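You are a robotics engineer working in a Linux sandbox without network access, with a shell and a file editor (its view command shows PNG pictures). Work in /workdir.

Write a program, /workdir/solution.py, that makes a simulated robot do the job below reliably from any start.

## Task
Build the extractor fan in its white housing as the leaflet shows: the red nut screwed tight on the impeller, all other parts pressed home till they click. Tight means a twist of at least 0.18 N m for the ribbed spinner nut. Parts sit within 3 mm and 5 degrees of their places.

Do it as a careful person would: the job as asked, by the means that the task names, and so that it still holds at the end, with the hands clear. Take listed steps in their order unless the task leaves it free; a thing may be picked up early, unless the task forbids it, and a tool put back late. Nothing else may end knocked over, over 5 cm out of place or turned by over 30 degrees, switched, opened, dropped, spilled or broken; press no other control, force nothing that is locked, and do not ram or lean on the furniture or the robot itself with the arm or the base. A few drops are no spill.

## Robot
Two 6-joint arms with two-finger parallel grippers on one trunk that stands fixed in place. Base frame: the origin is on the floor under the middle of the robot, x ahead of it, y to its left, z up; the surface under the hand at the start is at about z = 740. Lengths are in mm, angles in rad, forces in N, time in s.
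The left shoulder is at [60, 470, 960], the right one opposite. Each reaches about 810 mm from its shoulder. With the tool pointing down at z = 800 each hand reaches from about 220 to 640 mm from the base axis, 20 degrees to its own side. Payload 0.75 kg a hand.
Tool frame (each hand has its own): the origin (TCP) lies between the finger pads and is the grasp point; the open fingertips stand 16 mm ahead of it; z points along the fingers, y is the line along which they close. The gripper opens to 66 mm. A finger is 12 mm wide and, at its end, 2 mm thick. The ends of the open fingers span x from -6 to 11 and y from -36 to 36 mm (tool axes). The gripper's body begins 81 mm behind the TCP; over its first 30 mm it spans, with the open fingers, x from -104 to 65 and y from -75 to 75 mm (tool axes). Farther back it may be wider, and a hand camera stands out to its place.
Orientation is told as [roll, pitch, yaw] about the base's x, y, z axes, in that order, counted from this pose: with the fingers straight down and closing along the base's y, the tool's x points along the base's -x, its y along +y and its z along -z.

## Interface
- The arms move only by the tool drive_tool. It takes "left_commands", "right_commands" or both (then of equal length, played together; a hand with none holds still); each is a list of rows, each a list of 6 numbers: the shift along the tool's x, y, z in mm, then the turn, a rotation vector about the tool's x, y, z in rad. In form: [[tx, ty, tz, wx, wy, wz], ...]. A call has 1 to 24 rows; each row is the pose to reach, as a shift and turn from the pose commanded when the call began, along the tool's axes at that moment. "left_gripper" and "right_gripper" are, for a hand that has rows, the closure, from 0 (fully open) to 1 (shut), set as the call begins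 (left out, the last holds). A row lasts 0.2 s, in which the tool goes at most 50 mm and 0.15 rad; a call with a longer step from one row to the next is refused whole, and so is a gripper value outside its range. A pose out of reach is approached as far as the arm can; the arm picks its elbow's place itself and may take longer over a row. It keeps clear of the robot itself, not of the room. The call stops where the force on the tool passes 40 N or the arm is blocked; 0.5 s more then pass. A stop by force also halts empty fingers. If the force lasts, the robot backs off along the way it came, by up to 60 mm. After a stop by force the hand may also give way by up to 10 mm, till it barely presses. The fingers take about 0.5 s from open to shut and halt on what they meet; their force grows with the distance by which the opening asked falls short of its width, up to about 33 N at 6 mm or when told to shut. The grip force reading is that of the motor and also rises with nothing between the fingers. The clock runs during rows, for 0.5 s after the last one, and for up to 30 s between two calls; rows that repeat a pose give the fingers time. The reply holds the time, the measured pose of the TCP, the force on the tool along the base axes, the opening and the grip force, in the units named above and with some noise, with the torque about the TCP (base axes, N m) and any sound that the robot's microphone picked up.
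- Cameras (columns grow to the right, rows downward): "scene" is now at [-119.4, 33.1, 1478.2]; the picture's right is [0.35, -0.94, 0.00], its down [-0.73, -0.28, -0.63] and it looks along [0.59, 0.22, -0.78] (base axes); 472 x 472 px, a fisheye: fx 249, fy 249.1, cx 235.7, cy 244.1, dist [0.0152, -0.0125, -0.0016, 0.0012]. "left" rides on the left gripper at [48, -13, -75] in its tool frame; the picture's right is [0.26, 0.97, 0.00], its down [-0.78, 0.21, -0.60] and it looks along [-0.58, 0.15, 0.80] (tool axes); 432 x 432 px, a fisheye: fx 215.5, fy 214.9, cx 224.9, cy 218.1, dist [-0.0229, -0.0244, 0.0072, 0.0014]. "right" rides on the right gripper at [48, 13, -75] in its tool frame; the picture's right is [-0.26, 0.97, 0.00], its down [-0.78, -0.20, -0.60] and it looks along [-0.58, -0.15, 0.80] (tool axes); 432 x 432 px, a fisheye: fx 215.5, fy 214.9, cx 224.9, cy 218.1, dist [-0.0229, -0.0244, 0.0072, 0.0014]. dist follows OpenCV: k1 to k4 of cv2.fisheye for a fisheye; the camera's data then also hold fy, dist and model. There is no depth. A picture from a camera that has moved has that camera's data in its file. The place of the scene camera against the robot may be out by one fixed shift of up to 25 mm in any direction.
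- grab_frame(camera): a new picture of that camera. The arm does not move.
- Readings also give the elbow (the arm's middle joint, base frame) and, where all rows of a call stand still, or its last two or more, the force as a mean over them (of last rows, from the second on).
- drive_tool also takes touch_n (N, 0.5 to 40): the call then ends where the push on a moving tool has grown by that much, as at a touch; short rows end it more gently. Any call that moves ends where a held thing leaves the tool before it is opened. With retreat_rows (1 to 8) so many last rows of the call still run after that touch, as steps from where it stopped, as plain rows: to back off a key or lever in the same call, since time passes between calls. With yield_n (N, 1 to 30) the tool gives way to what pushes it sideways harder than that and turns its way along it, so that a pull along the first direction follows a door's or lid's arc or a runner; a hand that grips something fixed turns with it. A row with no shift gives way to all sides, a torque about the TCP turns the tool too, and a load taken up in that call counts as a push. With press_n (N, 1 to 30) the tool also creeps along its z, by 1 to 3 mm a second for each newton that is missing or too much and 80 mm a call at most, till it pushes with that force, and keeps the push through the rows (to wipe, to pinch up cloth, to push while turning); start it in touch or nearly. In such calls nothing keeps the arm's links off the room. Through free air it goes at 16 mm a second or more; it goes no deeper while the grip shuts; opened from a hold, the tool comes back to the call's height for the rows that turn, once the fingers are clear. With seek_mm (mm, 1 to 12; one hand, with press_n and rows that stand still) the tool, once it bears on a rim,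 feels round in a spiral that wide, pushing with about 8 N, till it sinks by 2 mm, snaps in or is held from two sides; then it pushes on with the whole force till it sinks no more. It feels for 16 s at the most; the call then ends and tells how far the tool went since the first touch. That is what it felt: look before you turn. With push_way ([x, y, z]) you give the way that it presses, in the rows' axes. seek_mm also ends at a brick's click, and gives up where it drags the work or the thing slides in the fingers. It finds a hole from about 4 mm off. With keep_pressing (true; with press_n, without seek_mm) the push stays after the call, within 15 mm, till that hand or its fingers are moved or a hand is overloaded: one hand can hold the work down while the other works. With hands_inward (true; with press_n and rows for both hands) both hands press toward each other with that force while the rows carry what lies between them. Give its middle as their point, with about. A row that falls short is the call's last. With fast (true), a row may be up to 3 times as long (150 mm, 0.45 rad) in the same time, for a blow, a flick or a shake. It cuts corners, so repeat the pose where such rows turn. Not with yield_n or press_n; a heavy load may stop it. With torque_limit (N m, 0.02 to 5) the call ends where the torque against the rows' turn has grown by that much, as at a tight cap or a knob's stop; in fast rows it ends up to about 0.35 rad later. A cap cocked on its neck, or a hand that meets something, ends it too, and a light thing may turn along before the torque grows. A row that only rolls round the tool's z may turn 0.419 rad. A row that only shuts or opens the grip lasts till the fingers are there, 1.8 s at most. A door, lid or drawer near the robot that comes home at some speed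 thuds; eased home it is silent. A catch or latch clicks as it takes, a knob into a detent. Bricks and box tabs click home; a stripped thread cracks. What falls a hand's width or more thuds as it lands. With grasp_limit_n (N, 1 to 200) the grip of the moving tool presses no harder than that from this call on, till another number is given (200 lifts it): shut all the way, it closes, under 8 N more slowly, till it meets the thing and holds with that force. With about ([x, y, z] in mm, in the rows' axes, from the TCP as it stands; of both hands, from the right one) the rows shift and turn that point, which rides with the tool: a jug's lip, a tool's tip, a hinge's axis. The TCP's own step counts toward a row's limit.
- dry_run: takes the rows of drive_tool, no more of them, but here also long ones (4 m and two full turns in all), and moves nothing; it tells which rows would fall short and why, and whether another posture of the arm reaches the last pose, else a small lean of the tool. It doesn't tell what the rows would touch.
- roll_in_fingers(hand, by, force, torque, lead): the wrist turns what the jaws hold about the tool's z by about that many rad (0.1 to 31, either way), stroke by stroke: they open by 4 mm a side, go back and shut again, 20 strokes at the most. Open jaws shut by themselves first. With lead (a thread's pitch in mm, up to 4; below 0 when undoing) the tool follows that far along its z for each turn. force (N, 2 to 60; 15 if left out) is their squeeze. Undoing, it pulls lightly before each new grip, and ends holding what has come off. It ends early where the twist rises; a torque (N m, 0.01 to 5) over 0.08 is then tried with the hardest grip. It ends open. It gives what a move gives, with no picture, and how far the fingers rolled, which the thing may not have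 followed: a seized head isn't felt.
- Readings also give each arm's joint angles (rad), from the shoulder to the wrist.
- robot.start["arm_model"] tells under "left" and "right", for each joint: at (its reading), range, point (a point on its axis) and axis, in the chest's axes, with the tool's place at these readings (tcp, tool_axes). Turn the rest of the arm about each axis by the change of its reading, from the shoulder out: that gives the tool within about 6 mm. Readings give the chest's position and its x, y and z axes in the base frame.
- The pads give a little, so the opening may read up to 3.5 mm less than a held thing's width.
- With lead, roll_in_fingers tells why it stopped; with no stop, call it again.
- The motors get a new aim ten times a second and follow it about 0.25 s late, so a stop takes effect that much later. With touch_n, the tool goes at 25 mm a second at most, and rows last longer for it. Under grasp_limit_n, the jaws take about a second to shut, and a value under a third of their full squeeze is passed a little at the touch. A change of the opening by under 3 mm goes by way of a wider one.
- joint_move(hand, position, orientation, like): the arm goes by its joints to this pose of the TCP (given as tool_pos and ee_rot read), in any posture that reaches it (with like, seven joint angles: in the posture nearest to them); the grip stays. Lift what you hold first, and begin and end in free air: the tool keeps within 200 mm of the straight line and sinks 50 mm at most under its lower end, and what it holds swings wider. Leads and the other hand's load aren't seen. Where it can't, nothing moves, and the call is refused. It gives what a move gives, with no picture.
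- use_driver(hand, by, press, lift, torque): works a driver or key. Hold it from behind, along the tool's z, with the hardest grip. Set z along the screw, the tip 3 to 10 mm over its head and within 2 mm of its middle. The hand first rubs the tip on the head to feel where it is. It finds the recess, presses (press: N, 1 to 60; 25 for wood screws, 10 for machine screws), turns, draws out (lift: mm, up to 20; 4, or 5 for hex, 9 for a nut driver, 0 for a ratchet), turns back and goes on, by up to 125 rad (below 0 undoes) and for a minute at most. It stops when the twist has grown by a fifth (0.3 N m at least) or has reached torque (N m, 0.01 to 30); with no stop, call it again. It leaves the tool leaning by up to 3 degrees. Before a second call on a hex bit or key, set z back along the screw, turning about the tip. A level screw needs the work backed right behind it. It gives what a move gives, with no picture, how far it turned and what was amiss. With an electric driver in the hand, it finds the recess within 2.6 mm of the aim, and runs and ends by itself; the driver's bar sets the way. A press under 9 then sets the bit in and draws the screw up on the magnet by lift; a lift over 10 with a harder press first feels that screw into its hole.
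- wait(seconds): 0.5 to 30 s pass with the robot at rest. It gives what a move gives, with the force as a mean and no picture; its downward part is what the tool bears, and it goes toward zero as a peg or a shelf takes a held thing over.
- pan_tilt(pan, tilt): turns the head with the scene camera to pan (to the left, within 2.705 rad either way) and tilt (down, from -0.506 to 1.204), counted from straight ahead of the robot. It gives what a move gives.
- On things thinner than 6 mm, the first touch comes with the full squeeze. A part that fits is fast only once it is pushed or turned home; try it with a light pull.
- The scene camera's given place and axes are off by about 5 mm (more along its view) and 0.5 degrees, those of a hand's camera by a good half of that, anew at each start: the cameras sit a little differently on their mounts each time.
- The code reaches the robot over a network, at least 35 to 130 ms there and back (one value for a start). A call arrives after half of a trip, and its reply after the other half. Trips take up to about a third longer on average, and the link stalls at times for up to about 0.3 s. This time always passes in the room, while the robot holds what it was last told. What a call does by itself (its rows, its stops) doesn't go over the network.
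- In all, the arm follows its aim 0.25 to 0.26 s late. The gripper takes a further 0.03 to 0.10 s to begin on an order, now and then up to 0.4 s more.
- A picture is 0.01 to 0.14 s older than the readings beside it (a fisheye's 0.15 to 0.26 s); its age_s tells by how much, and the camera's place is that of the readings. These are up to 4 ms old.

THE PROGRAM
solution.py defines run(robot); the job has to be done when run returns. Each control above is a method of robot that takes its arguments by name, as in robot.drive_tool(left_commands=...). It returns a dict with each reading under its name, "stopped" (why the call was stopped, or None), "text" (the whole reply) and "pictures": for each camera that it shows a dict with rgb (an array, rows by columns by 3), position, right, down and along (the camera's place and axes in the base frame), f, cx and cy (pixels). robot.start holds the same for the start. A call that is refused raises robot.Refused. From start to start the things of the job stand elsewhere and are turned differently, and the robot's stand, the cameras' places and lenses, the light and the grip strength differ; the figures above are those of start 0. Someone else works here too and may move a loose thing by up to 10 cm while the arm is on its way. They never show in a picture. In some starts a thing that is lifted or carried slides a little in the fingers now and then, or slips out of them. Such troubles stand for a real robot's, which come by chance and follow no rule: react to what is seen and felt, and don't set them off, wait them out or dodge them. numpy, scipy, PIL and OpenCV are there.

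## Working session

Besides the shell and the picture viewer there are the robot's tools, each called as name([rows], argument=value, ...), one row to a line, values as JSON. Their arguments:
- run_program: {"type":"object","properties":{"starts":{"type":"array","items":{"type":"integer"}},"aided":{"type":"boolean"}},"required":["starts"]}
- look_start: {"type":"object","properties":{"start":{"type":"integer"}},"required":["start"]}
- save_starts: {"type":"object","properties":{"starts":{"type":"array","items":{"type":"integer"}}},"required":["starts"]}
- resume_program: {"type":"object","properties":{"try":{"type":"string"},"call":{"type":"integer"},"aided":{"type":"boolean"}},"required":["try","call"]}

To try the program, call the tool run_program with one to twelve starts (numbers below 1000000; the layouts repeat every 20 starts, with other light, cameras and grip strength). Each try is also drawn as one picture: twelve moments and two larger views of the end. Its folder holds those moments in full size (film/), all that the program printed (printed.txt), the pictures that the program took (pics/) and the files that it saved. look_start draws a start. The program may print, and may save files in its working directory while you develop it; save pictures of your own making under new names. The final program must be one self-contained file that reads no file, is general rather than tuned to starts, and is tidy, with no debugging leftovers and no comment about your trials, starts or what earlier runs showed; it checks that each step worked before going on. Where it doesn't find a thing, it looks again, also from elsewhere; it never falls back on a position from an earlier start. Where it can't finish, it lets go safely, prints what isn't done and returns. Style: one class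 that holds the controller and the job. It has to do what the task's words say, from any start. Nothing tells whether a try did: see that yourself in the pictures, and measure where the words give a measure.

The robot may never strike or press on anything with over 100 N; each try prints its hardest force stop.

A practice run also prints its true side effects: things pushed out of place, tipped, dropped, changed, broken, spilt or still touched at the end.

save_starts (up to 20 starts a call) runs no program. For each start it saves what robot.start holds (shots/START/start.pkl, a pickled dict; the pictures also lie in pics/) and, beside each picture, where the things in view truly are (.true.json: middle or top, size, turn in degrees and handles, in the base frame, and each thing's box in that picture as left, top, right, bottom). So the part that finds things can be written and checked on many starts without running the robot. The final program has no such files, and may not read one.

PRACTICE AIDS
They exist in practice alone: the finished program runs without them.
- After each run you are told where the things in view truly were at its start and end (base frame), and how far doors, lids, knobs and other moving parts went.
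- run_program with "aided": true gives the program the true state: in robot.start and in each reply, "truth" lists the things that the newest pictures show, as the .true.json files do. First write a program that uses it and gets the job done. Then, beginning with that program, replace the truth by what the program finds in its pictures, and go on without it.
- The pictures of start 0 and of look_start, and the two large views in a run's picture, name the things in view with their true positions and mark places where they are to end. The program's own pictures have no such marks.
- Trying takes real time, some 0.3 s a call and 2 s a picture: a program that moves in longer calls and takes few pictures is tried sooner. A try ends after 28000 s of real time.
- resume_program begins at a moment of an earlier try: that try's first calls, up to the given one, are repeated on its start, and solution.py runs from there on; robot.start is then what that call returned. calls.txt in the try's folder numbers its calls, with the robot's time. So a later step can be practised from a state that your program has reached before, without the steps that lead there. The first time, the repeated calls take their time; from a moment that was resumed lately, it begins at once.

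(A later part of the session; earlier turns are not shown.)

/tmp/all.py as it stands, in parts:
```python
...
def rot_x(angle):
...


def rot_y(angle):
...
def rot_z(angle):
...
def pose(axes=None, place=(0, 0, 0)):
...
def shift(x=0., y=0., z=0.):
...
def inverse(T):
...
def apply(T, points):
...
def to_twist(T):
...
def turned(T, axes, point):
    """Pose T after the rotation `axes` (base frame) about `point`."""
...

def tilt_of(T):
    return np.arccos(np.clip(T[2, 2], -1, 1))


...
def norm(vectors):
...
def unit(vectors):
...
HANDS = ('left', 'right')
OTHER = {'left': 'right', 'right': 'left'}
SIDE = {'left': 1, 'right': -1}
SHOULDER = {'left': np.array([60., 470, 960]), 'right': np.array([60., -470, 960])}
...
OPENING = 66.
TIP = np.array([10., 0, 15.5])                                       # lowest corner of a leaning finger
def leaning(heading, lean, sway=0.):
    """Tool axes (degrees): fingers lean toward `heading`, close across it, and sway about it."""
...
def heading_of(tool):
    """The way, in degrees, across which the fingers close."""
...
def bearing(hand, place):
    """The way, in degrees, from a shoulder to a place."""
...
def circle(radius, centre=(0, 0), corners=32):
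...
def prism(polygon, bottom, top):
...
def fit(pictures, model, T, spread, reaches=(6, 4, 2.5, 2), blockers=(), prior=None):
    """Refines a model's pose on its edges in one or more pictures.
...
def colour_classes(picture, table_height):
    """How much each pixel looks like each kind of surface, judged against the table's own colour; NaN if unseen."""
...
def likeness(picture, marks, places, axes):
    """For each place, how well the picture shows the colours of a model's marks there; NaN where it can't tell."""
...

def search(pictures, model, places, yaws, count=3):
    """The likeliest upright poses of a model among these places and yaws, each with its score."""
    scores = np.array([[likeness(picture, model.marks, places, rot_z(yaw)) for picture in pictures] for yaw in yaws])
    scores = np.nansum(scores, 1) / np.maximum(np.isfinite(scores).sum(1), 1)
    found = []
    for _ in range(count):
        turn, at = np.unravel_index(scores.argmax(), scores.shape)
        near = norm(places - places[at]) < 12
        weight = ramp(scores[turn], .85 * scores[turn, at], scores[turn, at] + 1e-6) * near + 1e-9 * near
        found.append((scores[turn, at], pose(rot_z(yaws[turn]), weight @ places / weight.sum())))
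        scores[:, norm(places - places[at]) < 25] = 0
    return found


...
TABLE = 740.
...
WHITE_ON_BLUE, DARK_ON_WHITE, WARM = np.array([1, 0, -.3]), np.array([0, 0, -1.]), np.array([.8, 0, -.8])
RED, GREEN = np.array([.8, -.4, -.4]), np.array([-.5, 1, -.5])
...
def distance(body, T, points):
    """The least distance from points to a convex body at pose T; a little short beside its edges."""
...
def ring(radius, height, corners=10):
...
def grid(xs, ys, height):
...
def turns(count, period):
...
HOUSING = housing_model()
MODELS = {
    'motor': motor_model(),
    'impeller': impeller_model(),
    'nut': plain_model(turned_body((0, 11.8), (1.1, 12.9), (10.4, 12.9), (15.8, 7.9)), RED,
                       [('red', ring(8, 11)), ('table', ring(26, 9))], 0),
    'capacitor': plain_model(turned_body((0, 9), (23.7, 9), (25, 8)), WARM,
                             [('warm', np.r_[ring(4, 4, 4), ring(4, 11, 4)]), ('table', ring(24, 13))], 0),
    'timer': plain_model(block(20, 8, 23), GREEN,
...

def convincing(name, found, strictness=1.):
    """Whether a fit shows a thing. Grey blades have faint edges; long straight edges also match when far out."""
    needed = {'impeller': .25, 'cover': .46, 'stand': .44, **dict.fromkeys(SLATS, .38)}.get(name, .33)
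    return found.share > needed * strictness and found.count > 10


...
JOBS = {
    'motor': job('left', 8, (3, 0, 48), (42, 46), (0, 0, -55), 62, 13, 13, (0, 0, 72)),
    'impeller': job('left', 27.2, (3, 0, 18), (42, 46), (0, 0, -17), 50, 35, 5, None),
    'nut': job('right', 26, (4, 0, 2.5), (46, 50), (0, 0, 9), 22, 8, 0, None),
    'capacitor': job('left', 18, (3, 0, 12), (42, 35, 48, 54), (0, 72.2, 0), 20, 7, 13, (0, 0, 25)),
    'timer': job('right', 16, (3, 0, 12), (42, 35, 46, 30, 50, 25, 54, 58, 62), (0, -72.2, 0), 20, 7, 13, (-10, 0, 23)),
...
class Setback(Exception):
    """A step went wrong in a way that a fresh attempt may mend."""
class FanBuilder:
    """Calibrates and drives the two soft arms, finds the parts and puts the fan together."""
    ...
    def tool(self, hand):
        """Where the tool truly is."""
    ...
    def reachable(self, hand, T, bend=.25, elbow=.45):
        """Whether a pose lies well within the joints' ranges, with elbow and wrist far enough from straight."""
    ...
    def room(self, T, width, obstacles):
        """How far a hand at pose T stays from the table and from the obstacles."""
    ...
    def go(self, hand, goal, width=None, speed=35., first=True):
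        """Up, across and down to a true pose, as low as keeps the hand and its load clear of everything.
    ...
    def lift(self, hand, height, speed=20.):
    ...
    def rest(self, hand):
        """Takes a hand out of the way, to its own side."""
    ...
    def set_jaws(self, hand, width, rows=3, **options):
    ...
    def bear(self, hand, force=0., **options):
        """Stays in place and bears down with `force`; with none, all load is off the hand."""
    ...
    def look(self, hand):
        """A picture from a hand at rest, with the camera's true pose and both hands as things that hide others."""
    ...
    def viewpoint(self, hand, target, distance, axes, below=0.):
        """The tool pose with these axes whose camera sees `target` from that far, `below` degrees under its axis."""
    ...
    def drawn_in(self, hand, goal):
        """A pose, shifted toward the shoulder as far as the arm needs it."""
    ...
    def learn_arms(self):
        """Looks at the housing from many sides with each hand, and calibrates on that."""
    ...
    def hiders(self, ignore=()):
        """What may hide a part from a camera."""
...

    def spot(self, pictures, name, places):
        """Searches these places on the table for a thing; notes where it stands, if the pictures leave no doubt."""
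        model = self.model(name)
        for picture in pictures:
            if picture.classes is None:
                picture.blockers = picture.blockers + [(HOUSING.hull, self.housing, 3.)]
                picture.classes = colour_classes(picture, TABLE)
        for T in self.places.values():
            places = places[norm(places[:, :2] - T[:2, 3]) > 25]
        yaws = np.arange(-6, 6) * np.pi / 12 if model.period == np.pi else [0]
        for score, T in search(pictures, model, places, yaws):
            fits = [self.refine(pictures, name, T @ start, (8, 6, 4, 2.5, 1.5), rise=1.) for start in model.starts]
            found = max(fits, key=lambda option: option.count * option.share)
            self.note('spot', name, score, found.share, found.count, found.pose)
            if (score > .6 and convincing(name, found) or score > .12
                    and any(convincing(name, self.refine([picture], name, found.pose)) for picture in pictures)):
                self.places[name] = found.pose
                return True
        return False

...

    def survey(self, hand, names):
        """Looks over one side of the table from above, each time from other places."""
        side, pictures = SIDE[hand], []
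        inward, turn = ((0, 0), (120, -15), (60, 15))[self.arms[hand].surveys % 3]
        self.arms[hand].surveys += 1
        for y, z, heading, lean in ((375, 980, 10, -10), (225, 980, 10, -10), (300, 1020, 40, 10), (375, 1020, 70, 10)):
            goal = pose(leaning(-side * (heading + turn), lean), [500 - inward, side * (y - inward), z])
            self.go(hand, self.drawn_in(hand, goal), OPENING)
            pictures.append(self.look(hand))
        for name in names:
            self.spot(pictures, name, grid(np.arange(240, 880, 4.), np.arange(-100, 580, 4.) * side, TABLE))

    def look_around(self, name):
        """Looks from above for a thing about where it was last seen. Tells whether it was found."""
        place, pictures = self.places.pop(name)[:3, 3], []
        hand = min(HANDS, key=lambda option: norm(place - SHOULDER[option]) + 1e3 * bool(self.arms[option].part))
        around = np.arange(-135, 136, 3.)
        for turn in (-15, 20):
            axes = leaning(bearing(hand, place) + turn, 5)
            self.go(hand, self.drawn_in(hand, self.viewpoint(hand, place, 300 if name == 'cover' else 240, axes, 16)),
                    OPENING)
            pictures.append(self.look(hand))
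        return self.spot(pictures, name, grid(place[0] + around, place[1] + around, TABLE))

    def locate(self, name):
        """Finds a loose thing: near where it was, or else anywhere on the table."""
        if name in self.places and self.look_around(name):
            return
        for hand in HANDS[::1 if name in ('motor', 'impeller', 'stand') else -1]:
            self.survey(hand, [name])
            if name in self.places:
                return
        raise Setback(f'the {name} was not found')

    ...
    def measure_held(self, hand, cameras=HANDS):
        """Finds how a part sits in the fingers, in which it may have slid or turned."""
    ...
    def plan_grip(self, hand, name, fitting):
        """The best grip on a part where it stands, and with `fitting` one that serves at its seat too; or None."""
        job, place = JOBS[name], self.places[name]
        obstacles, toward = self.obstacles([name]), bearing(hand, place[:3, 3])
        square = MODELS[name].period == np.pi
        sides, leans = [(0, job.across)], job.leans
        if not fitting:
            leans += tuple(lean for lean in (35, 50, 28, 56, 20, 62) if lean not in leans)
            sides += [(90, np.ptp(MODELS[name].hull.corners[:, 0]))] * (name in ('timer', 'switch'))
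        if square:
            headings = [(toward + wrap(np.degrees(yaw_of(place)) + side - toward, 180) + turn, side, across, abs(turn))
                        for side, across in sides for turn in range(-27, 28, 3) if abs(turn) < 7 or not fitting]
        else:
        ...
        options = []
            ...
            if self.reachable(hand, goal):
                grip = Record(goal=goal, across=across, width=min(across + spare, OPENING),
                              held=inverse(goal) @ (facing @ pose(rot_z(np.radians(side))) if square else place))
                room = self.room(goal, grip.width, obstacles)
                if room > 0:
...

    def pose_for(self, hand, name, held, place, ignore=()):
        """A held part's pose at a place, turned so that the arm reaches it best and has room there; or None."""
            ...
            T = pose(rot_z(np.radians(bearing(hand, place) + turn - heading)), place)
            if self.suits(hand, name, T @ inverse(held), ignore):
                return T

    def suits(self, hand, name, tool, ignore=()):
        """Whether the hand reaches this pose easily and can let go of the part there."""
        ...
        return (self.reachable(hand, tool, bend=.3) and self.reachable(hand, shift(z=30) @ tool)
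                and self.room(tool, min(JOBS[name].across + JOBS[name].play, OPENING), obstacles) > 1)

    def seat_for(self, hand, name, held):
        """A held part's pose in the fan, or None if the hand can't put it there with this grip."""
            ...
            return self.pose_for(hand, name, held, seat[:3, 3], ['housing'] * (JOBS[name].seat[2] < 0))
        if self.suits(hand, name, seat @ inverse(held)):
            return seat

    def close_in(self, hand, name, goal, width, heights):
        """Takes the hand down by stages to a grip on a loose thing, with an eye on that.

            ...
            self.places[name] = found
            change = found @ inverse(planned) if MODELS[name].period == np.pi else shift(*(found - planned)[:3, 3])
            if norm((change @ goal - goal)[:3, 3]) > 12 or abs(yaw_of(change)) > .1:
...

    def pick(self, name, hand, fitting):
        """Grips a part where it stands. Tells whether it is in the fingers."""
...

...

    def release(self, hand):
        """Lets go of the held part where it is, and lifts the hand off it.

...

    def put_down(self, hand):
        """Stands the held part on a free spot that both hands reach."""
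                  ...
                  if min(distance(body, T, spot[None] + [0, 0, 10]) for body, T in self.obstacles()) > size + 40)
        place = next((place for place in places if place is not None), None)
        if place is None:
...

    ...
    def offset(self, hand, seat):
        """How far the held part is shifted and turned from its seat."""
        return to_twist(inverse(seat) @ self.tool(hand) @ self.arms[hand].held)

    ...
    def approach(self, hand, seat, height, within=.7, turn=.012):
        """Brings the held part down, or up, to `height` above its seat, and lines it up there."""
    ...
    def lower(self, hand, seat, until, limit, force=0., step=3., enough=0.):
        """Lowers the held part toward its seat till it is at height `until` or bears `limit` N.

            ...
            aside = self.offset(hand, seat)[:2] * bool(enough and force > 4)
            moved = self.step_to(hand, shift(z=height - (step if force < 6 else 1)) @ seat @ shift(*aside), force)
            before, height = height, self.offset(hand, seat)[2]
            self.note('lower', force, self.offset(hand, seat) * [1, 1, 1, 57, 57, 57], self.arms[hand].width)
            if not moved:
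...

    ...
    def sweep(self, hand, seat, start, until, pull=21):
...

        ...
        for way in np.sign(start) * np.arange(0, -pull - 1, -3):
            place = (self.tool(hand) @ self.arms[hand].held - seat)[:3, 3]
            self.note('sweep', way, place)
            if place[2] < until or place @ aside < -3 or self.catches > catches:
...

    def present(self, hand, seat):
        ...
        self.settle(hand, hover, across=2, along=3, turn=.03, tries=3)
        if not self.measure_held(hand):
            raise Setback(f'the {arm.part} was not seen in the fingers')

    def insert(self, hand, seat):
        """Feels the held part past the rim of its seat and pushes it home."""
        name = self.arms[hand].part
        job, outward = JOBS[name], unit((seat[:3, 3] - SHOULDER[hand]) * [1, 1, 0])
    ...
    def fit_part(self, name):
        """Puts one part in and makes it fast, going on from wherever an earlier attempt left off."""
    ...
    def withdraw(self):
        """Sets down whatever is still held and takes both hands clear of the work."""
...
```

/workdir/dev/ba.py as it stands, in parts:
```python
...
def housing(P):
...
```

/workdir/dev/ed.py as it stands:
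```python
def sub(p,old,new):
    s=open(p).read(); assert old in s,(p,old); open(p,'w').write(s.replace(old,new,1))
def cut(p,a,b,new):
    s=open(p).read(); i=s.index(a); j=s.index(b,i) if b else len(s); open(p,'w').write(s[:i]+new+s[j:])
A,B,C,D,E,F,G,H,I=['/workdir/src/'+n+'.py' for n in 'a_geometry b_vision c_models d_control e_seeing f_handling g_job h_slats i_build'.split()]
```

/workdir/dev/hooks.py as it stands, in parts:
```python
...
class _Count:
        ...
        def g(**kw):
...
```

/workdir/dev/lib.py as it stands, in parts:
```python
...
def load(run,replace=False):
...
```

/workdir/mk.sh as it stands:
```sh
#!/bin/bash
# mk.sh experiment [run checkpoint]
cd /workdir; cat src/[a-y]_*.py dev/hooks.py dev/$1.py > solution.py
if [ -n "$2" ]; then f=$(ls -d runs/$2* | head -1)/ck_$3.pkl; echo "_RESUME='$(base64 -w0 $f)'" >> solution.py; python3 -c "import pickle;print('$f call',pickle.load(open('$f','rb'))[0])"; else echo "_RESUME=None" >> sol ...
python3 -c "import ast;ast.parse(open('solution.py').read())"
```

```bash
cd /workdir/dev && cat > x.py <<'EOF'
from ed import *
sub(A,'''def tilt_of(T):
    return np.arccos(np.clip(T[2, 2], -1, 1))
''','''def upright(T):
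    return T[2, 2] > .95
''')
# models
sub(C,'''[('red', ring(8, 11)), ('table', ring(26, 9))], 0),''','''[('red', ring(8, 11)), ('table', ring(26, 9))], 0, [prism(circle(4, corners=12), -.2, 0)], -RED),''')
sub(C,'''('table', ring(24, 13))], 0),''','''('table', ring(24, 13))], 0,
                             [prism(circle(7.15, corners=16), 25, 25.2)], -WARM),''')
sub(C,'''

def convincing(''','''ON_SIDE, ON_END, UPSIDE_DOWN = rot_x(np.pi / 2), rot_y(np.pi / 2), rot_x(np.pi)
FALLS = {'motor': [ON_SIDE], **dict.fromkeys(('nut', 'capacitor'), [ON_SIDE, UPSIDE_DOWN]),
         **dict.fromkeys(('timer', 'switch'), [ON_SIDE, ON_END, UPSIDE_DOWN])}


def middle(model):
    """The middle of a part's main body."""
    return np.array([0, 0, model.bodies[0].corners[:, 2].max() / 2])


def foot(model, T):
    """The height of a part's lowest point."""
    return apply(T, model.hull.corners)[:, 2].min()


def laid(model, axes, spot):
    """The pose in which a part with these axes rests on a spot."""
    return pose(axes, spot - [*(axes @ middle(model))[:2], foot(model, pose(axes))])


def convincing(''')
# seeing
cut(E,"    def spot(","    def survey(",'''    def spot(self, pictures, name, places, top=(0, 0, 1)):
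        """Searches these places on the table for a thing; notes where it is, if the pictures leave no doubt.

        After a setback it may also have fallen over. Where its ends look alike, its `top` is taken to point that way.
        """
        model = self.model(name)
        for picture in pictures:
            if picture.classes is None:
                picture.blockers = picture.blockers + [(HOUSING.hull, self.housing, 3.)]
                picture.classes = colour_classes(picture, TABLE)
        for other, T in self.places.items():
            places = places[norm(places[:, :2] - T[:2, 3]) > (45 if other == 'impeller' else 20)]
        yaws = np.arange(-6, 6) * np.pi / 12 if model.period == np.pi else [0]
        falls = FALLS.get(name, []) if self.setbacks else []
        for score, T in search(pictures, model.marks[::2] if falls and name == 'motor' else model.marks, places, yaws):
            starts = [T @ start for start in model.starts]
            starts += [laid(model, turn[:3, :3] @ axes, T[:3, 3]) for axes in falls
                       for turn in (model.starts if axes is UPSIDE_DOWN else turns(16, 2 * np.pi))]
            fits = [self.refine(pictures, name, start, (8, 6, 4, 2.5, 1.5), rise=1.) for start in starts]
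            found = max(fits, key=lambda option: option.count * option.share * (1.1 if option.pose[:3, 2] @ top > .8 else 1))
            self.note('spot', name, score, found.share, found.count, found.pose, found.pose[:3, 2], sorted({(round(f.count * f.share), *np.round(f.pose[:3, 2]).astype(int)) for f in fits})[::-1][:4] if falls else '')
            if (score > .6 and convincing(name, found) or score > .12
                    and any(convincing(name, self.refine([picture], name, found.pose)) for picture in pictures)):
                self.places[name] = found.pose
                return True
        return False

    def refine(self, pictures, name, T, reaches=(5, 3, 2, 1.5), rise=2.):
        """Fits a part that rests on the table."""
        model, vertical = self.model(name), abs(T[2, :3]).round()
        spread = np.r_[6 + (rise - 6) * vertical, .3 * vertical * (model.period > 0 or not vertical[2])]
        return fit(pictures, model, T, spread, reaches, self.hiders([name]), shift(z=TABLE - foot(model, T)) @ T)

''')
cut(E,"    def look_around(","    def locate(",'''    def look_around(self, name):
        """Looks from above for a thing about where it was last seen. Tells whether it was found."""
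        last, pictures = self.places.pop(name), []
        place, around = np.r_[last[:2, 3], TABLE], np.arange(-135, 136, 3.)
        hand = min(HANDS, key=lambda option: norm(place - SHOULDER[option]) + 1e3 * bool(self.arms[option].part))
        for turn in (-15, 20):
            axes = leaning(bearing(hand, place) + turn, 5)
            self.go(hand, self.drawn_in(hand, self.viewpoint(hand, place, 300 if name == 'cover' else 240, axes, 16)),
                    OPENING)
            pictures.append(self.look(hand))
        return self.spot(pictures, name, grid(place[0] + around, place[1] + around, TABLE), last[:3, 2])

''')
sub(B,'''def search(pictures, model, places, yaws, count=3):
    """The likeliest upright poses of a model among these places and yaws, each with its score."""
    scores = np.array([[likeness(picture, model.marks, places,''','''def search(pictures, marks, places, yaws, count=3):
    """The likeliest upright poses of a model's marks among these places and yaws, each with its score."""
    scores = np.array([[likeness(picture, marks, places,''')
# handling
sub(F,'''                grip = Record(goal=goal, across=across, width=min(across + spare, OPENING),
                              held=''','''                grip = Record(hand=hand, goal=goal, across=across, width=min(across + spare, OPENING), fitting=fitting,
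                              then=None, held=''')
sub(F,'''    def pose_for(''','''    def plan_rescue(self, hand, name):
        """A grip on a fallen part, with the pose to put it down in; or None.

        That pose is upright if a quarter turn of the hand can do it, else on its side with its top toward the arm.
        """
        model, place, obstacles = MODELS[name], self.places[name], self.obstacles([name])
        centre, leans, grips = apply(place, middle(model)), (50, -40, 42, -32, 30, 15, 0, -15, 56), []
        for askew, lean, axis, way in product((0, 12, -12, 24, -24), leans, range(3), (90, -90)):
            across = np.ptp(model.hull.corners[:, axis])
            if abs(place[2, axis]) < .5 and across < 50:
                square = leaning(np.degrees(np.arctan2(place[1, axis], place[0, axis])) + way, lean)
                rise = max(centre[2] - TABLE - 7, 2.5) + 6.5 * abs(square[2, 0]) + TABLE - centre[2]
                aligned = pose(square, centre - square @ [3.5, 0, TIP[2] - rise / square[2, 2]])
                grip = Record(hand=hand, goal=turned(aligned, rot_z(np.radians(askew)), centre), across=across,
                              width=min(across + 24, OPENING), fitting=False, held=inverse(aligned) @ place)
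                if self.reachable(hand, grip.goal) and self.room(grip.goal, grip.width, obstacles) > 3:
                    grips.append(grip)
        spots = sorted(self.free_spots(hand, name), key=lambda spot: abs(norm(spot - SHOULDER[hand]) - 500))[:4]
        for standing, grip, spot, lean in product((True, False), grips, spots, leans):
            for turn in sorted(range(-180, 180, 20), key=abs):
                axes = leaning(bearing(hand, spot) + turn, lean) @ grip.held[:3, :3]
                handy = abs(axes[2]).max() > .95 > abs(axes[2, 2]) and axes[:, 2] @ unit(SHOULDER[hand] - spot) > .3
                if upright(axes) if standing else handy:
                    grip.then = laid(model, axes, spot)
                    if self.suits(hand, name, grip.then @ inverse(grip.held), grip.across):
                        return grip

    def pose_for(''')
sub(F,'''            if self.suits(hand, name, T @ inverse(held), ignore):''','''            if self.suits(hand, name, T @ inverse(held), JOBS[name].across, ignore):''')
sub(F,'''    def suits(self, hand, name, tool, ignore=()):''','''    def suits(self, hand, name, tool, across, ignore=()):''')
sub(F,'''min(JOBS[name].across + JOBS[name].play, OPENING), obstacles) > 1)''','''min(across + JOBS[name].play, OPENING), obstacles) > 1)''')
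sub(F,'''        if self.suits(hand, name, seat @ inverse(held)):''','''        if self.suits(hand, name, seat @ inverse(held), JOBS[name].across):''')
sub(F,'''change = found @ inverse(planned) if MODELS[name].period == np.pi else shift(*(found - planned)[:3, 3])''','''change = shift(*(found - planned)[:3, 3]) if name == 'impeller' else found @ inverse(planned)''')
cut(F,"    def pick(","    def release(",'''    def pick(self, name, grip):
        """Grips a part where it is. Tells whether it is in the fingers."""
        hand, arm = grip.hand, self.arms[grip.hand]
        goal = self.close_in(hand, name, grip.goal, grip.width, (70, 30, 6, 0))
        if goal is None:
            return False
        self.bear(hand, width=grip.across + 10, rest=0)
        self.set_jaws(hand, 0, 3, grasp_limit_n=200)
        self.note('gripped', name, arm.width)
        if not -5 < arm.width - grip.across < (1 if grip.fitting else 14):
            self.set_jaws(hand, grip.width)
            self.lift(hand, 60)
            self.locate(name)
            return False
        place = self.places.pop(name)
        arm.part, arm.gripped = name, arm.width
        arm.held = inverse(self.tool(hand)) @ (place if name == 'impeller' else goal @ grip.held)
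        arm.held[1, 3] = grip.held[1, 3]
        return True

    def best_grip(self, name):
        """A grip on a part where it is, if possible one that serves at its seat too; or None."""
        hand = JOBS[name].hand
        if name not in self.places:
            return None
        if not upright(self.places[name]):
            return self.plan_rescue(hand, name) or self.plan_rescue(OTHER[hand], name)
        return (self.plan_grip(hand, name, True) or self.plan_grip(hand, name, False)
                or self.plan_grip(OTHER[hand], name, False))

    def make_room(self, name):
        """Sets aside a loose part that keeps the hands from this one."""
        for other in [part for part in JOBS if part in self.places and part not in self.seated + [name]]:
            place = self.places.pop(other)
            helps = self.best_grip(name)
            self.places[other] = place
            grip = helps and self.best_grip(other)
            if grip and self.pick(other, grip):
                return self.put_down(grip.hand, grip.then)

    def fetch(self, name):
        """Takes a part in the hand that fits it, by way of a handier place if need be. Gives its seat."""
        arm = self.arms[JOBS[name].hand]
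        if self.setbacks and not any(option.part for option in self.arms.values()):
            self.locate(name)
        for _ in range(10):
            seat = self.seat_for(JOBS[name].hand, name, arm.held) if arm.part == name else None
            if seat is not None:
                return seat
            for hand in HANDS:
                if self.arms[hand].part:
                    self.put_down(hand)
            grip = self.best_grip(name)
            if not grip:
                self.locate(name)
                grip = self.best_grip(name)
            if not grip:
                self.make_room(name)
            elif self.pick(name, grip) and not grip.fitting:
                self.put_down(grip.hand, grip.then)
                if grip.then is not None:
                    self.locate(name)
        raise Setback(f'the {name} could not be picked up')

''')
cut(F,"    def put_down(","        place = next(",'''    def free_spots(self, hand, name):
        """Places on the table with room for a part, first those that both hands reach."""
        size, obstacles = norm(MODELS[name].hull.corners[:, :2]).max(), self.obstacles([name])
        spots = grid((350, 380, 410), np.array([0, 40, -40, 80, -80, 140, 200, 280]) * SIDE[hand], TABLE)
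        return [spot for spot in spots if min(distance(body, T, spot[None] + [0, 0, 10]) for body, T in obstacles) > size + 40]

    def put_down(self, hand, place=None):
        """Puts the held part down in a given pose, or stands it on a free spot."""
        arm = self.arms[hand]
        places = [place] if place is not None else (self.pose_for(hand, arm.part, arm.held, spot)
                                                    for spot in self.free_spots(hand, arm.part))
''')
sub(F,'''        """How far the held part is shifted and turned from its seat."""
        return to_twist(inverse(seat) @ self.tool(hand) @ self.arms[hand].held)''','''        """How far the held part is from its seat, along the base's axes."""
        return (self.tool(hand) @ self.arms[hand].held - seat)[:3, 3]''')
sub(F,'''shift(z=height - (step if force < 6 else 1)) @ seat @ shift(*aside), force)''','''shift(*aside, height - (step if force < 6 else 1)) @ seat, force)''')
sub(F,'''self.offset(hand, seat) * [1, 1, 1, 57, 57, 57], self.arms''','''self.offset(hand, seat), self.arms''')
sub(F,'''            place = (self.tool(hand) @ self.arms[hand].held - seat)[:3, 3]
''','''            place = self.offset(hand, seat)
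''')
sub(G,'''        self.measure_held(hand)
        self.approach(hand, seat, 13, .5)
        for _ in range(2):
            self.lower(hand, seat, 6.5, 0, step=1.5)
        self.arms[hand].part, self.places['nut'] = None, shift(z=7.5) @ seat
''','''        self.measure_held(hand)
        self.arms[hand].part, self.places['nut'] = None, shift(z=7.5) @ seat
        self.approach(hand, seat, 13, .5)
        for _ in range(2):
            self.lower(hand, seat, 6.5, 0, step=1.5)
''')
EOF
python3 x.py && cat > t69.py <<'EOF'
exec(open('/workdir/dev/lib.py').read())
import time
FanBuilder.note=lambda s,*a: print('  ',*[np.round(x[:3,3]) if getattr(x,'shape',0)==(4,4) else np.round(x,2) if isinstance(x,(float,np.ndarray)) else x for x in a]) if V else None
V=len(sys.argv)>2
for run in sorted(glob.glob('/workdir/runs/%s*'%sys.argv[1])):
    P,d=load(run.split('/')[-1]); b=d['b']; b.setbacks=1
    for name,hand,at,first,tr in b.drops:
        if name not in FALLS: continue
        T=[t for x in tr for t in x if name in t['name']]
        b.places=dict(P[first].places); b.places.pop(name,None); ar=np.arange(-135,136,3.); t0=time.time()
        ok=b.spot(P[first:first+2],name,grid(at[0]+ar,at[1]+ar,TABLE))
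        t=T[0] if T else dict(centre=0,tilt=-1,yaw=0)
        print(run[-2:],name,'true',t['centre'],t['tilt'],t['yaw'],'|',(apply(b.places[name],middle(MODELS[name])).round(),b.places[name][:3,2].round(2)) if ok else None,'%.1fs'%(time.time()-t0))
        if ok and not upright(b.places[name]):
            t0=time.time(); g=b.best_grip(name)
            print('      grip',g and (g.hand,round(heading_of(g.goal)),g.across,g.then[:3,3].round(),g.then[:3,2].round(2)),'%.1fs'%(time.time()-t0))
EOF
python3 t69.py 064
```

```text
60 nut true [578.0, -432.0, 748.0] 0 -82.0 | (array([ 570., -435.,  748.]), array([ 0., -0.,  1.])) 1.1s
60 capacitor true [432.0, -362.0, 752.0] 180 -95.0 | (array([ 424., -364.,  752.]), array([ 0., -0., -1.])) 1.0s
      grip ('right', 90, 18.0, array([ 355., -128.,  749.]), array([-0.36, -0.93,  0.  ])) 2.0s
60 timer true [658.0, -324.0, 752.0] 0 -78.0 | (array([ 651., -327.,  751.]), array([ 0., -0.,  1.])) 3.1s
60 switch true [713.0, -268.0, 752.0] 0 -90.0 | (array([ 707., -270.,  751.]), array([0., 0., 1.])) 3.0s
60 motor true [436.0, 155.0, 776.0] 0 -92.0 | (array([431., 154., 755.]), array([-0., -0.,  1.])) 1.1s
61 nut true [487.0, -429.0, 748.0] 0 -105.0 | (array([ 482., -428.,  748.]), array([-0., -0.,  1.])) 1.0s
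61 capacitor true [540.0, -428.0, 749.0] 90 23.0 | (array([ 534., -427.,  749.]), array([ 0.39, -0.92, -0.  ])) 1.0s
      grip ('right', 113, 18.0, array([ 350., -140.,  740.]), array([-0., -0.,  1.])) 0.3s
61 timer true [643.0, -399.0, 752.0] 0 -55.0 | (array([ 637., -398.,  752.]), array([0., 0., 1.])) 3.2s
61 switch true [712.0, -399.0, 752.0] 0 -75.0 | (array([ 707., -398.,  751.]), array([ 0., -0.,  1.])) 3.0s
61 motor true [538.0, 215.0, 776.0] 0 -96.0 | (array([533., 219., 754.]), array([0., 0., 1.])) 1.2s
62 nut true [539.0, -395.0, 748.0] 0 -84.0 | (array([ 542., -392.,  748.]), array([0., 0., 1.])) 1.0s
62 capacitor true [568.0, -445.0, 749.0] 90 -63.0 | (array([ 571., -443.,  749.]), array([-0.88, -0.48, -0.  ])) 1.1s
      grip ('right', 29, 18.0, array([ 410., -200.,  740.]), array([-0., -0.,  1.])) 0.3s
62 timer true [638.0, -374.0, 752.0] 0 -56.0 | (array([ 640., -371.,  752.]), array([ 0., -0.,  1.])) 3.2s
62 switch true [672.0, -430.0, 752.0] 0 -81.0 | (array([ 674., -426.,  751.]), array([0., 0., 1.])) 3.1s
62 motor true [535.0, 205.0, 776.0] 0 -59.0 | (array([533., 209., 755.]), array([0., 0., 1.])) 1.1s
63 nut true [353.0, -457.0, 748.0] 0 -70.0 | (array([ 349., -463.,  748.]), array([ 0., -0.,  1.])) 1.0s
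63 capacitor true [653.0, -396.0, 749.0] 90 -89.0 | (array([ 649., -405.,  749.]), array([-1., -0., -0.])) 1.1s
      grip ('right', -180, 18.0, array([ 348., -140.,  741.]), array([0.14, 0.02, 0.99])) 0.2s
63 timer true [532.0, -445.0, 748.0] 90 -53.0 | (array([ 529., -451.,  748.]), array([-0.51,  0.86,  0.  ])) 3.1s
      grip ('right', -59, 40.0, array([ 350., -140.,  740.]), array([0., 0., 1.])) 0.2s
63 switch true [678.0, -356.0, 749.0] 90 -55.0 | (array([ 677., -364.,  749.]), array([-0.83, -0.55,  0.  ])) 6.0s
      grip ('right', 34, 28.0, array([ 350., -140.,  740.]), array([0., 0., 1.])) 0.1s
63 motor true [394.0, 138.0, 776.0] 0 -95.0 | (array([399., 133., 755.]), array([ 0., -0.,  1.])) 1.2s
64 nut true [389.0, -360.0, 748.0] 0 -59.0 | (array([ 390., -362.,  748.]), array([-0.,  0.,  1.])) 1.1s
64 capacitor true [445.0, -320.0, 749.0] 90 -177.0 | (array([ 445., -322.,  749.]), array([ 0.06, -1.  , -0.  ])) 1.0s
      grip ('right', 70, 18.0, array([ 350., -141.,  741.]), array([0.04, 0.1 , 0.99])) 0.6s
64 timer true [610.0, -404.0, 752.0] 0 -89.0 | (array([ 609., -407.,  751.]), array([0., 0., 1.])) 3.3s
64 switch true [721.0, -287.0, 752.0] 0 -100.0 | (array([ 720., -290.,  751.]), array([ 0., -0.,  1.])) 3.1s
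64 motor true [415.0, 178.0, 776.0] 0 -74.0 | (array([417., 177., 756.]), array([0., 0., 1.])) 1.2s
65 nut true [375.0, -373.0, 748.0] 0 -111.0 | (array([ 372., -374.,  748.]), array([ 0., -0.,  1.])) 1.0s
65 capacitor true [531.0, -397.0, 752.0] 0 -100.0 | (array([ 527., -399.,  753.]), array([0., 0., 1.])) 1.1s
65 timer true [758.0, -321.0, 752.0] 0 -92.0 | (array([ 753., -322.,  751.]), array([ 0., -0.,  1.])) 3.2s
65 switch true [655.0, -440.0, 752.0] 0 -73.0 | (array([ 649., -441.,  751.]), array([-0.,  0.,  1.])) 3.1s
65 motor true [458.0, 62.0, 776.0] 0 -72.0 | (array([453.,  62., 755.]), array([0., 0., 1.])) 1.2s
```

```bash
cd /workdir && cat > dev/e21.py <<'EOF'
def _true(b,hand,name):
    T=[t for t in b.robot.grab_frame(camera=hand).get('truth') or [] if name in t['name']]
    return (T[0]['centre'],T[0]['tilt']) if T else None
def experiment(b):
    b.learn_arms()
    b.survey('right', ('cover', 'nut', 'capacitor', 'timer', 'switch')); b.rest('right')
    b.survey('left', ('stand', 'impeller', 'motor'))
    b.note('checkpoint','survey')
    rng=np.random.default_rng(int(abs(b.housing[0,3])*1000)%9973)
    for name in ('motor','nut','capacitor','timer','switch'):
        try:
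            b.setbacks=0
            for _ in range(3):
                g=b.best_grip(name)
                if g and b.pick(name,g): hand=g.hand; break
            else: continue
            arm=b.arms[hand]; home=(b.tool(hand)@arm.held)[:3,3]; best=None
            for k in range(400):
                ax=leaning(rng.uniform(-180,180),rng.uniform(-42,-25)); p=home+np.r_[rng.normal(0,15+k*.4,2),rng.uniform(40,60)]
                T=pose(ax,p+[0,0,20*(name=='motor')])
                if b.reachable(hand,T) and b.room(T,50,b.obstacles())>15 and min(distance(x,y,np.array([[*(T@arm.held)[:2,3],750]])) for x,y in b.obstacles())>45: best=T; break
            if best is None: b.put_down(hand); continue
            b.go(hand,best); at=(b.tool(hand)@arm.held)[:3,3]; arm.part=None
            b.set_jaws(hand,OPENING); b.places[name]=pose(None,[*at[:2],TABLE]); b.lift(hand,40)
            b.note('DROP',name,at,_true(b,hand,name))
            b.setbacks=1
            b.fetch(name); h=JOBS[name].hand
            b.lift(h,30)
            b.note('FETCHED',name,_true(b,h,name))
            if name=='motor':
                b.setbacks=0; b.fit_part(name); b.note('RESULT motor')
            else:
                spots=b.free_spots; b.free_spots=lambda h,n:[np.r_[home[:2],TABLE]]+spots(h,n)[::-1]
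                try: b.put_down(h)
                finally: del b.free_spots
        except Setback as e:
            b.note('Setback',e); b.withdraw()
EOF
./mk.sh e21
```

```text
(no output)
```

run_program(starts=[66,67,68,69,70,71], aided=true)

```text
start 66: the program ran to its end; ended at 1113 s after 726 calls; force stops 0; side effects: none; picture: runs/065_start66/film.png
truly, at the start (base frame, mm): fan impeller middle [619.0, 243.0, 753.0], turned -87.0 degrees; fan motor middle [397.0, 55.0, 776.0], turned -114.0 degrees; ribbed spinner nut middle [400.0, -266.0, 748.0], turned -53.0 degrees; timer module middle [670.0, -276.0, 752.0], turned -83.0 degrees; switch module middle [603.0, -441.0, 752.0], turned -114.0 degrees; fan cover middle [535.0, -256.0, 761.0], turned -89.0 degrees; grille slat middle [543.0, 369.0, 760.0], turned -80.0 degrees; grille slat middle [571.0, 374.0, 760.0], turned -80.0 degrees; grille slat middle [599.0, 379.0, 760.0], turned -80.0 degrees; grille slat middle [626.0, 384.0, 760.0], turned -80.0 degrees; grille slat middle [654.0, 389.0, 760.0], turned -80.0 degrees
truly, at the end (base frame, mm): fan impeller middle [619.0, 243.0, 753.0], turned -87.0 degrees; fan motor middle [580.0, 0.0, 786.0], turned -95.0 degrees; ribbed spinner nut middle [401.0, -266.0, 748.0], turned -16.0 degrees; capacitor middle [405.0, 283.0, 752.0], turned 34.0 degrees; timer module middle [672.0, -276.0, 752.0], turned 97.0 degrees; switch module middle [346.0, -141.0, 752.0], turned 19.0 degrees; fan cover middle [535.0, -256.0, 761.0], turned -89.0 degrees; grille slat middle [543.0, 369.0, 760.0], turned -80.0 degrees; grille slat middle [571.0, 374.0, 760.0], turned -80.0 degrees; grille slat middle [599.0, 379.0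, 760.0], turned -80.0 degrees; grille slat middle [626.0, 384.0, 760.0], turned -80.0 degrees; grille slat middle [654.0, 389.0, 760.0], turned -80.0 degrees; slat stand middle [599.0, 379.0, 748.0], turned -80.0 degrees

start 67: the program ran to its end; ended at 957 s after 697 calls; force stops 0; side effects: none; picture: runs/065_start67/film.png
truly, at the start (base frame, mm): fan impeller middle [634.0, 221.0, 753.0], turned -95.0 degrees; fan motor middle [489.0, 127.0, 776.0], turned -55.0 degrees; ribbed spinner nut middle [434.0, -409.0, 748.0], turned -57.0 degrees; timer module middle [681.0, -298.0, 752.0], turned -94.0 degrees; switch module middle [722.0, -343.0, 752.0], turned -117.0 degrees; fan cover middle [537.0, -240.0, 761.0], turned -84.0 degrees; grille slat middle [408.0, 335.0, 760.0], turned -77.0 degrees; grille slat middle [435.0, 342.0, 760.0], turned -77.0 degrees; grille slat middle [462.0, 348.0, 760.0], turned -77.0 degrees; grille slat middle [489.0, 354.0, 760.0], turned -77.0 degrees; grille slat middle [517.0, 360.0, 760.0], turned -77.0 degrees; slat stand middle [462.0, 348.0, 748.0], turned -77.0 degrees
truly, at the end (base frame, mm): fan impeller middle [634.0, 221.0, 753.0], turned -95.0 degrees; fan motor middle [580.0, 0.0, 786.0], turned -170.0 degrees; ribbed spinner nut middle [435.0, -409.0, 748.0], turned 80.0 degrees; capacitor middle [414.0, 197.0, 752.0], turned 25.0 degrees; timer module middle [353.0, 2.0, 752.0], turned 148.0 degrees; switch module middle [723.0, -341.0, 752.0], turned -67.0 degrees; fan cover middle [537.0, -240.0, 761.0], turned -84.0 degrees; grille slat middle [408.0, 335.0, 760.0], turned -77.0 degrees; grille slat middle [435.0, 342.0, 760.0], turned -77.0 degrees; grille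 slat middle [462.0, 348.0, 760.0], turned -77.0 degrees; grille slat middle [489.0, 354.0, 760.0], turned -77.0 degrees; grille slat middle [517.0, 360.0, 760.0], turned -77.0 degrees; slat stand middle [462.0, 348.0, 748.0], turned -77.0 degrees; leaflet middle [818.0, 93.0, 873.0], turned -86.0 degrees

start 68: the program ran to its end; ended at 742 s after 501 calls; force stops 0; side effects: none; picture: runs/065_start68/film.png
truly, at the start (base frame, mm): fan impeller middle [555.0, 232.0, 753.0], turned -86.0 degrees; fan motor middle [451.0, 179.0, 776.0], turned -79.0 degrees; ribbed spinner nut middle [491.0, -396.0, 748.0], turned -116.0 degrees; capacitor middle [434.0, -290.0, 752.0], turned -112.0 degrees; timer module middle [590.0, -433.0, 752.0], turned -109.0 degrees; switch module middle [775.0, -362.0, 752.0], turned -121.0 degrees; fan cover middle [575.0, -225.0, 761.0], turned -74.0 degrees; grille slat middle [549.0, 373.0, 760.0], turned -91.0 degrees; grille slat middle [577.0, 372.0, 760.0], turned -91.0 degrees; grille slat middle [605.0, 372.0, 760.0], turned -91.0 degrees; grille slat middle [633.0, 371.0, 760.0], turned -91.0 degrees; grille slat middle [661.0, 370.0, 760.0], turned -91.0 degrees; slat stand middle [605.0, 372.0, 748.0], turned -91.0 degrees
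truly, at the end (base frame, mm): fan impeller middle [555.0, 232.0, 753.0], turned -86.0 degrees; fan motor middle [580.0, 0.0, 786.0], turned 162.0 degrees; ribbed spinner nut middle [497.0, -476.0, 748.0], turned 89.0 degrees; capacitor middle [406.0, 281.0, 752.0], turned -101.0 degrees; timer module middle [592.0, -431.0, 752.0], turned 107.0 degrees; switch module middle [773.0, -272.0, 749.0], turned -160.0 degrees; fan cover middle [575.0, -225.0, 761.0], turned -74.0 degrees; grille slat middle [549.0, 373.0, 760.0], turned -91.0 degrees; grille slat middle [577.0, 372.0, 760.0], turned -91.0 degrees; grille slat middle [605.0, 372.0, 760.0], turned -91.0 degrees; grille slat middle [633.0, 371.0, 760.0], turned -91.0 degrees; grille slat middle [661.0, 370.0, 760.0], turned -91.0 degrees; slat stand middle [605.0, 372.0, 748.0], turned -91.0 degrees

start 69: the program ran to its end; ended at 949 s after 637 calls; force stops 0; side effects: none; picture: runs/065_start69/film.png
truly, at the start (base frame, mm): fan impeller middle [620.0, 240.0, 753.0], turned -80.0 degrees; fan motor middle [513.0, 134.0, 776.0], turned -71.0 degrees; ribbed spinner nut middle [397.0, -253.0, 748.0], turned -79.0 degrees; switch module middle [717.0, -394.0, 752.0], turned -102.0 degrees; fan cover middle [588.0, -231.0, 761.0], turned -68.0 degrees; grille slat middle [565.0, 393.0, 760.0], turned -99.0 degrees; grille slat middle [593.0, 389.0, 760.0], turned -99.0 degrees; grille slat middle [620.0, 384.0, 760.0], turned -99.0 degrees; grille slat middle [648.0, 379.0, 760.0], turned -99.0 degrees; grille slat middle [675.0, 375.0, 760.0], turned -99.0 degrees
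truly, at the end (base frame, mm): fan impeller middle [620.0, 240.0, 753.0], turned -80.0 degrees; fan motor middle [580.0, 0.0, 786.0], turned 166.0 degrees; ribbed spinner nut middle [397.0, -249.0, 748.0], turned 94.0 degrees; capacitor middle [412.0, 275.0, 752.0], turned 74.0 degrees; timer module middle [632.0, -428.0, 752.0], turned -63.0 degrees; switch module middle [718.0, -394.0, 752.0], turned -84.0 degrees; fan cover middle [588.0, -231.0, 761.0], turned -68.0 degrees; grille slat middle [565.0, 393.0, 760.0], turned -99.0 degrees; grille slat middle [593.0, 389.0, 760.0], turned -99.0 degrees; grille slat middle [620.0, 384.0, 760.0], turned -99.0 degrees; grille slat middle [648.0, 379.0, 760.0], turned -99.0 degrees; grille slat middle [675.0, 375.0, 760.0], turned -99.0 degrees; slat stand middle [620.0, 384.0, 748.0], turned -99.0 degrees; leaflet middle [885.0, 20.0, 873.0], turned -90.0 degrees

start 70: the program ran to its end; ended at 719 s after 512 calls; force stops 0; side effects: none; picture: runs/065_start70/film.png
truly, at the start (base frame, mm): fan impeller middle [641.0, 214.0, 753.0], turned -91.0 degrees; fan motor middle [539.0, 224.0, 776.0], turned -73.0 degrees; ribbed spinner nut middle [601.0, -440.0, 748.0], turned -75.0 degrees; capacitor middle [438.0, -390.0, 752.0], turned -72.0 degrees; timer module middle [601.0, -375.0, 752.0], turned -90.0 degrees; switch module middle [727.0, -369.0, 752.0], turned -123.0 degrees; fan cover middle [552.0, -248.0, 761.0], turned -93.0 degrees; grille slat middle [426.0, 335.0, 760.0], turned -67.0 degrees; grille slat middle [452.0, 346.0, 760.0], turned -67.0 degrees; grille slat middle [477.0, 357.0, 760.0], turned -67.0 degrees; grille slat middle [503.0, 368.0, 760.0],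 turned -67.0 degrees; grille slat middle [529.0, 379.0, 760.0], turned -67.0 degrees
truly, at the end (base frame, mm): fan impeller middle [641.0, 214.0, 753.0], turned -91.0 degrees; fan motor middle [536.0, 225.0, 776.0], turned -77.0 degrees; capacitor middle [412.0, 201.0, 752.0], turned 103.0 degrees; timer module middle [602.0, -372.0, 752.0], turned -57.0 degrees; switch module middle [728.0, -368.0, 752.0], turned -69.0 degrees; fan cover middle [552.0, -248.0, 761.0], turned -93.0 degrees; grille slat middle [426.0, 335.0, 760.0], turned -67.0 degrees; grille slat middle [529.0, 379.0, 760.0], turned -67.0 degrees; slat stand middle [477.0, 357.0, 748.0], turned -67.0 degrees; leaflet middle [826.0, 80.0, 873.0], turned -83.0 degrees

start 71: the program ran to its end; ended at 814 s after 555 calls; force stops 0; side effects: wf cover is still touched; picture: runs/065_start71/film.png
truly, at the start (base frame, mm): fan impeller middle [616.0, 177.0, 753.0], turned -109.0 degrees; fan motor middle [416.0, 152.0, 776.0], turned -114.0 degrees; ribbed spinner nut middle [414.0, -354.0, 748.0], turned -85.0 degrees; capacitor middle [550.0, -361.0, 752.0], turned -108.0 degrees; timer module middle [746.0, -309.0, 752.0], turned -121.0 degrees; switch module middle [678.0, -299.0, 752.0], turned -101.0 degrees; fan cover middle [513.0, -229.0, 761.0], turned -90.0 degrees; grille slat middle [397.0, 332.0, 760.0], turned -93.0 degrees; grille slat middle [425.0, 330.0, 760.0], turned -93.0 degrees; grille slat middle [453.0, 329.0, 760.0], turned -93.0 degrees; grille slat middle [481.0, 327.0, 760.0], turned -93.0 degrees; grille slat middle [509.0, 326.0, 760.0], turned -93.0 degrees; slat stand middle [453.0, 329.0, 748.0], turned -93.0 degrees
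truly, at the end (base frame, mm): fan impeller middle [616.0, 177.0, 753.0], turned -109.0 degrees; fan motor middle [580.0, 0.0, 786.0], turned 124.0 degrees; capacitor middle [410.0, 197.0, 752.0], turned 23.0 degrees; timer module middle [746.0, -308.0, 752.0], turned 103.0 degrees; fan cover middle [361.0, -267.0, 951.0], turned -70.0 degrees; grille slat middle [397.0, 332.0, 760.0], turned -93.0 degrees; grille slat middle [425.0, 330.0, 760.0], turned -93.0 degrees; grille slat middle [453.0, 329.0, 760.0], turned -93.0 degrees; grille slat middle [481.0, 327.0, 760.0], turned -93.0 degrees; grille slat middle [509.0, 326.0, 760.0], turned -93.0 degrees; slat stand middle [453.0, 329.0, 748.0], turned -93.0 degrees
```

```bash
cd /workdir; for s in 66 67 68 69 70 71; do echo == $s; grep -E "DROP|FETCHED|Setback|Error|gripped|!!" runs/065_start$s/log.txt | grep -v "heard: snap" | cut -d' ' -f2- | tr -s ' ' | sed -E 's/gripped \w+ /g/; s/\.0//g; s/DROP (\w+) \[[^]]*\]/\nDROP \1/; s/FETCHED \w+/OK/' | tr '\n' ';' | sed 's/;DROP/\nDROP/g' | cut -c1-330; echo; done
```

```text
== 66
c98 g6.80;c105 
DROP motor ([389, 43, 761], 90);c125 g410;c156 g6.70;c158 OK ([409, 203, 806], 1);c198 g24.10;c204 
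DROP nut ([414, -295, 748], 180);c222 g24.50;c253 g230;c287 g230;c289 OK ([345, -142, 776], 0);c315 g16.50;c321 
DROP capacitor ([554, -427, 752], 180);c339 g16.50;c369 g16.70;c406 g16.30;c439 g16.50;c469 g16.50;c471 OK ([405, 206, 782], 0);c497 g14.80;c504 
DROP timer ([724, -246, 752], 0);c523 g150;c525 OK ([725, -246, 785], 1);c551 g270;c557 
DROP switch ([610, -416, 752], 164);c592 g270;c724 Setback the switch could not be picked up;

== 67
c99 g6.60;c105 
DROP motor ([441, 134, 761], 90);c124 g40.80;c154 g6.90;c156 OK ([414, 197, 804], 0);c191 g24.30;c197 
DROP nut ([448, -399, 748], 180);c229 g24.60;c261 g23.10;c293 g24.60;c295 OK ([351, -142, 779], 0);c320 g16.50;c327 
DROP capacitor ([579, -390, 749], 90);c346 g240;c379 g16.50;c409 g16.50;c443 g16.50;c475 g16.50;c477 OK ([412, 197, 783], 1);c500 g150;c506 
DROP timer ([720, -253, 752], 0);c528 g14.70;c530 OK ([721, -254, 785], 1);c555 g27.30;c562 
DROP switch ([680, -329, 749], 90);c591 g150;c620 g270;c652 g270;c684 g270;c686 OK ([349, -142, 782], 0);

== 68
c98 g6.50;c105 
DROP motor ([464, 186, 761], 90);c123 g410;c154 g6.50;c156 OK ([405, 201, 803], 0);c211 g24.30;c218 
DROP nut ([470, -437, 748], 0);c238 g22.80;c240 OK ([472, -436, 778], 0);c266 g16.30;c272 
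DROP capacitor ([461, -326, 749], 90);c290 g16.30;c323 g16.70;c348 g16.30;c350 OK ([345, 3, 784], 1);c375 g14.80;c382 
DROP timer ([582, -422, 752], 180);c401 g14.80;c403 OK ([582, -421, 783], 179);c426 g31.50;c433 
DROP switch ([773, -272, 749], 90);c499 Setback the switch could not be picked up;

== 69
c99 g70;c105 
DROP motor ([528, 158, 761], 90);c123 g40.60;c154 g6.70;c156 OK ([409, 199, 804], 0);c193 g240;c200 
DROP nut ([399, -235, 752], 90);c218 g23.70;c254 g24.30;c256 OK ([405, -203, 778], 1);c282 g16.60;c288 
DROP capacitor ([583, -427, 749], 90);c307 g16.60;c342 g16.60;c376 g16.60;c378 OK ([410, 198, 781], 1);c402 g14.70;c409 
DROP timer ([626, -447, 760], 90);c429 g150;c462 g150;c464 OK ([345, -142, 784], 1);c488 g26.90;c494 
DROP switch ([682, -389, 752], 164);c558 g170;c589 g16.60;c622 g26.90;c624 OK ([345, -144, 782], 0);

== 70
c98 g6.90;c99 Setback the motor slipped out of the fingers;c113 g24.20;c119 
DROP nut ([548, -439, 748], 180);c137 g230;c168 g230;c202 g24.60;c204 OK ([353, -137, 778], 0);c244 g16.60;c251 
DROP capacitor ([368, -321, 749], 90);c270 g16.80;c302 g16.60;c328 g16.60;c330 OK ([351, 2, 783], 180);c354 g15.20;c360 
DROP timer ([502, -485, 752], 0);c378 g150;c380 OK ([501, -487, 781], 0);c407 g26.90;c412 
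DROP switch ([695, -423, 749], 90);c432 g26.90;c464 g26.90;c497 g26.90;c499 OK ([348, -139, 780], 1);

== 71
c100 g70;c107 
DROP motor ([417, 183, 761], 90);c126 g410;c159 g70;c161 OK ([409, 199, 803], 0);c198 g24.40;c204 
DROP nut ([433, -360, 748], 180);c222 g23.80;c255 g22.90;c289 g24.40;c291 OK ([346, -139, 777], 0);c319 g16.40;c325 
DROP capacitor ([560, -348, 749], 90);c344 g16.60;c375 g16.60;c377 OK ([348, -141, 786], 0);c401 g14.90;c407 
DROP timer ([731, -281, 748], 90);c425 g38.80;c456 g39.40;c494 g14.80;c496 OK ([349, -139, 781], 180);c520 g26.80;c527 
DROP switch ([621, -223, 752], 180);c552 g35.60;c552 Setback there is no room to put the cover down;
```

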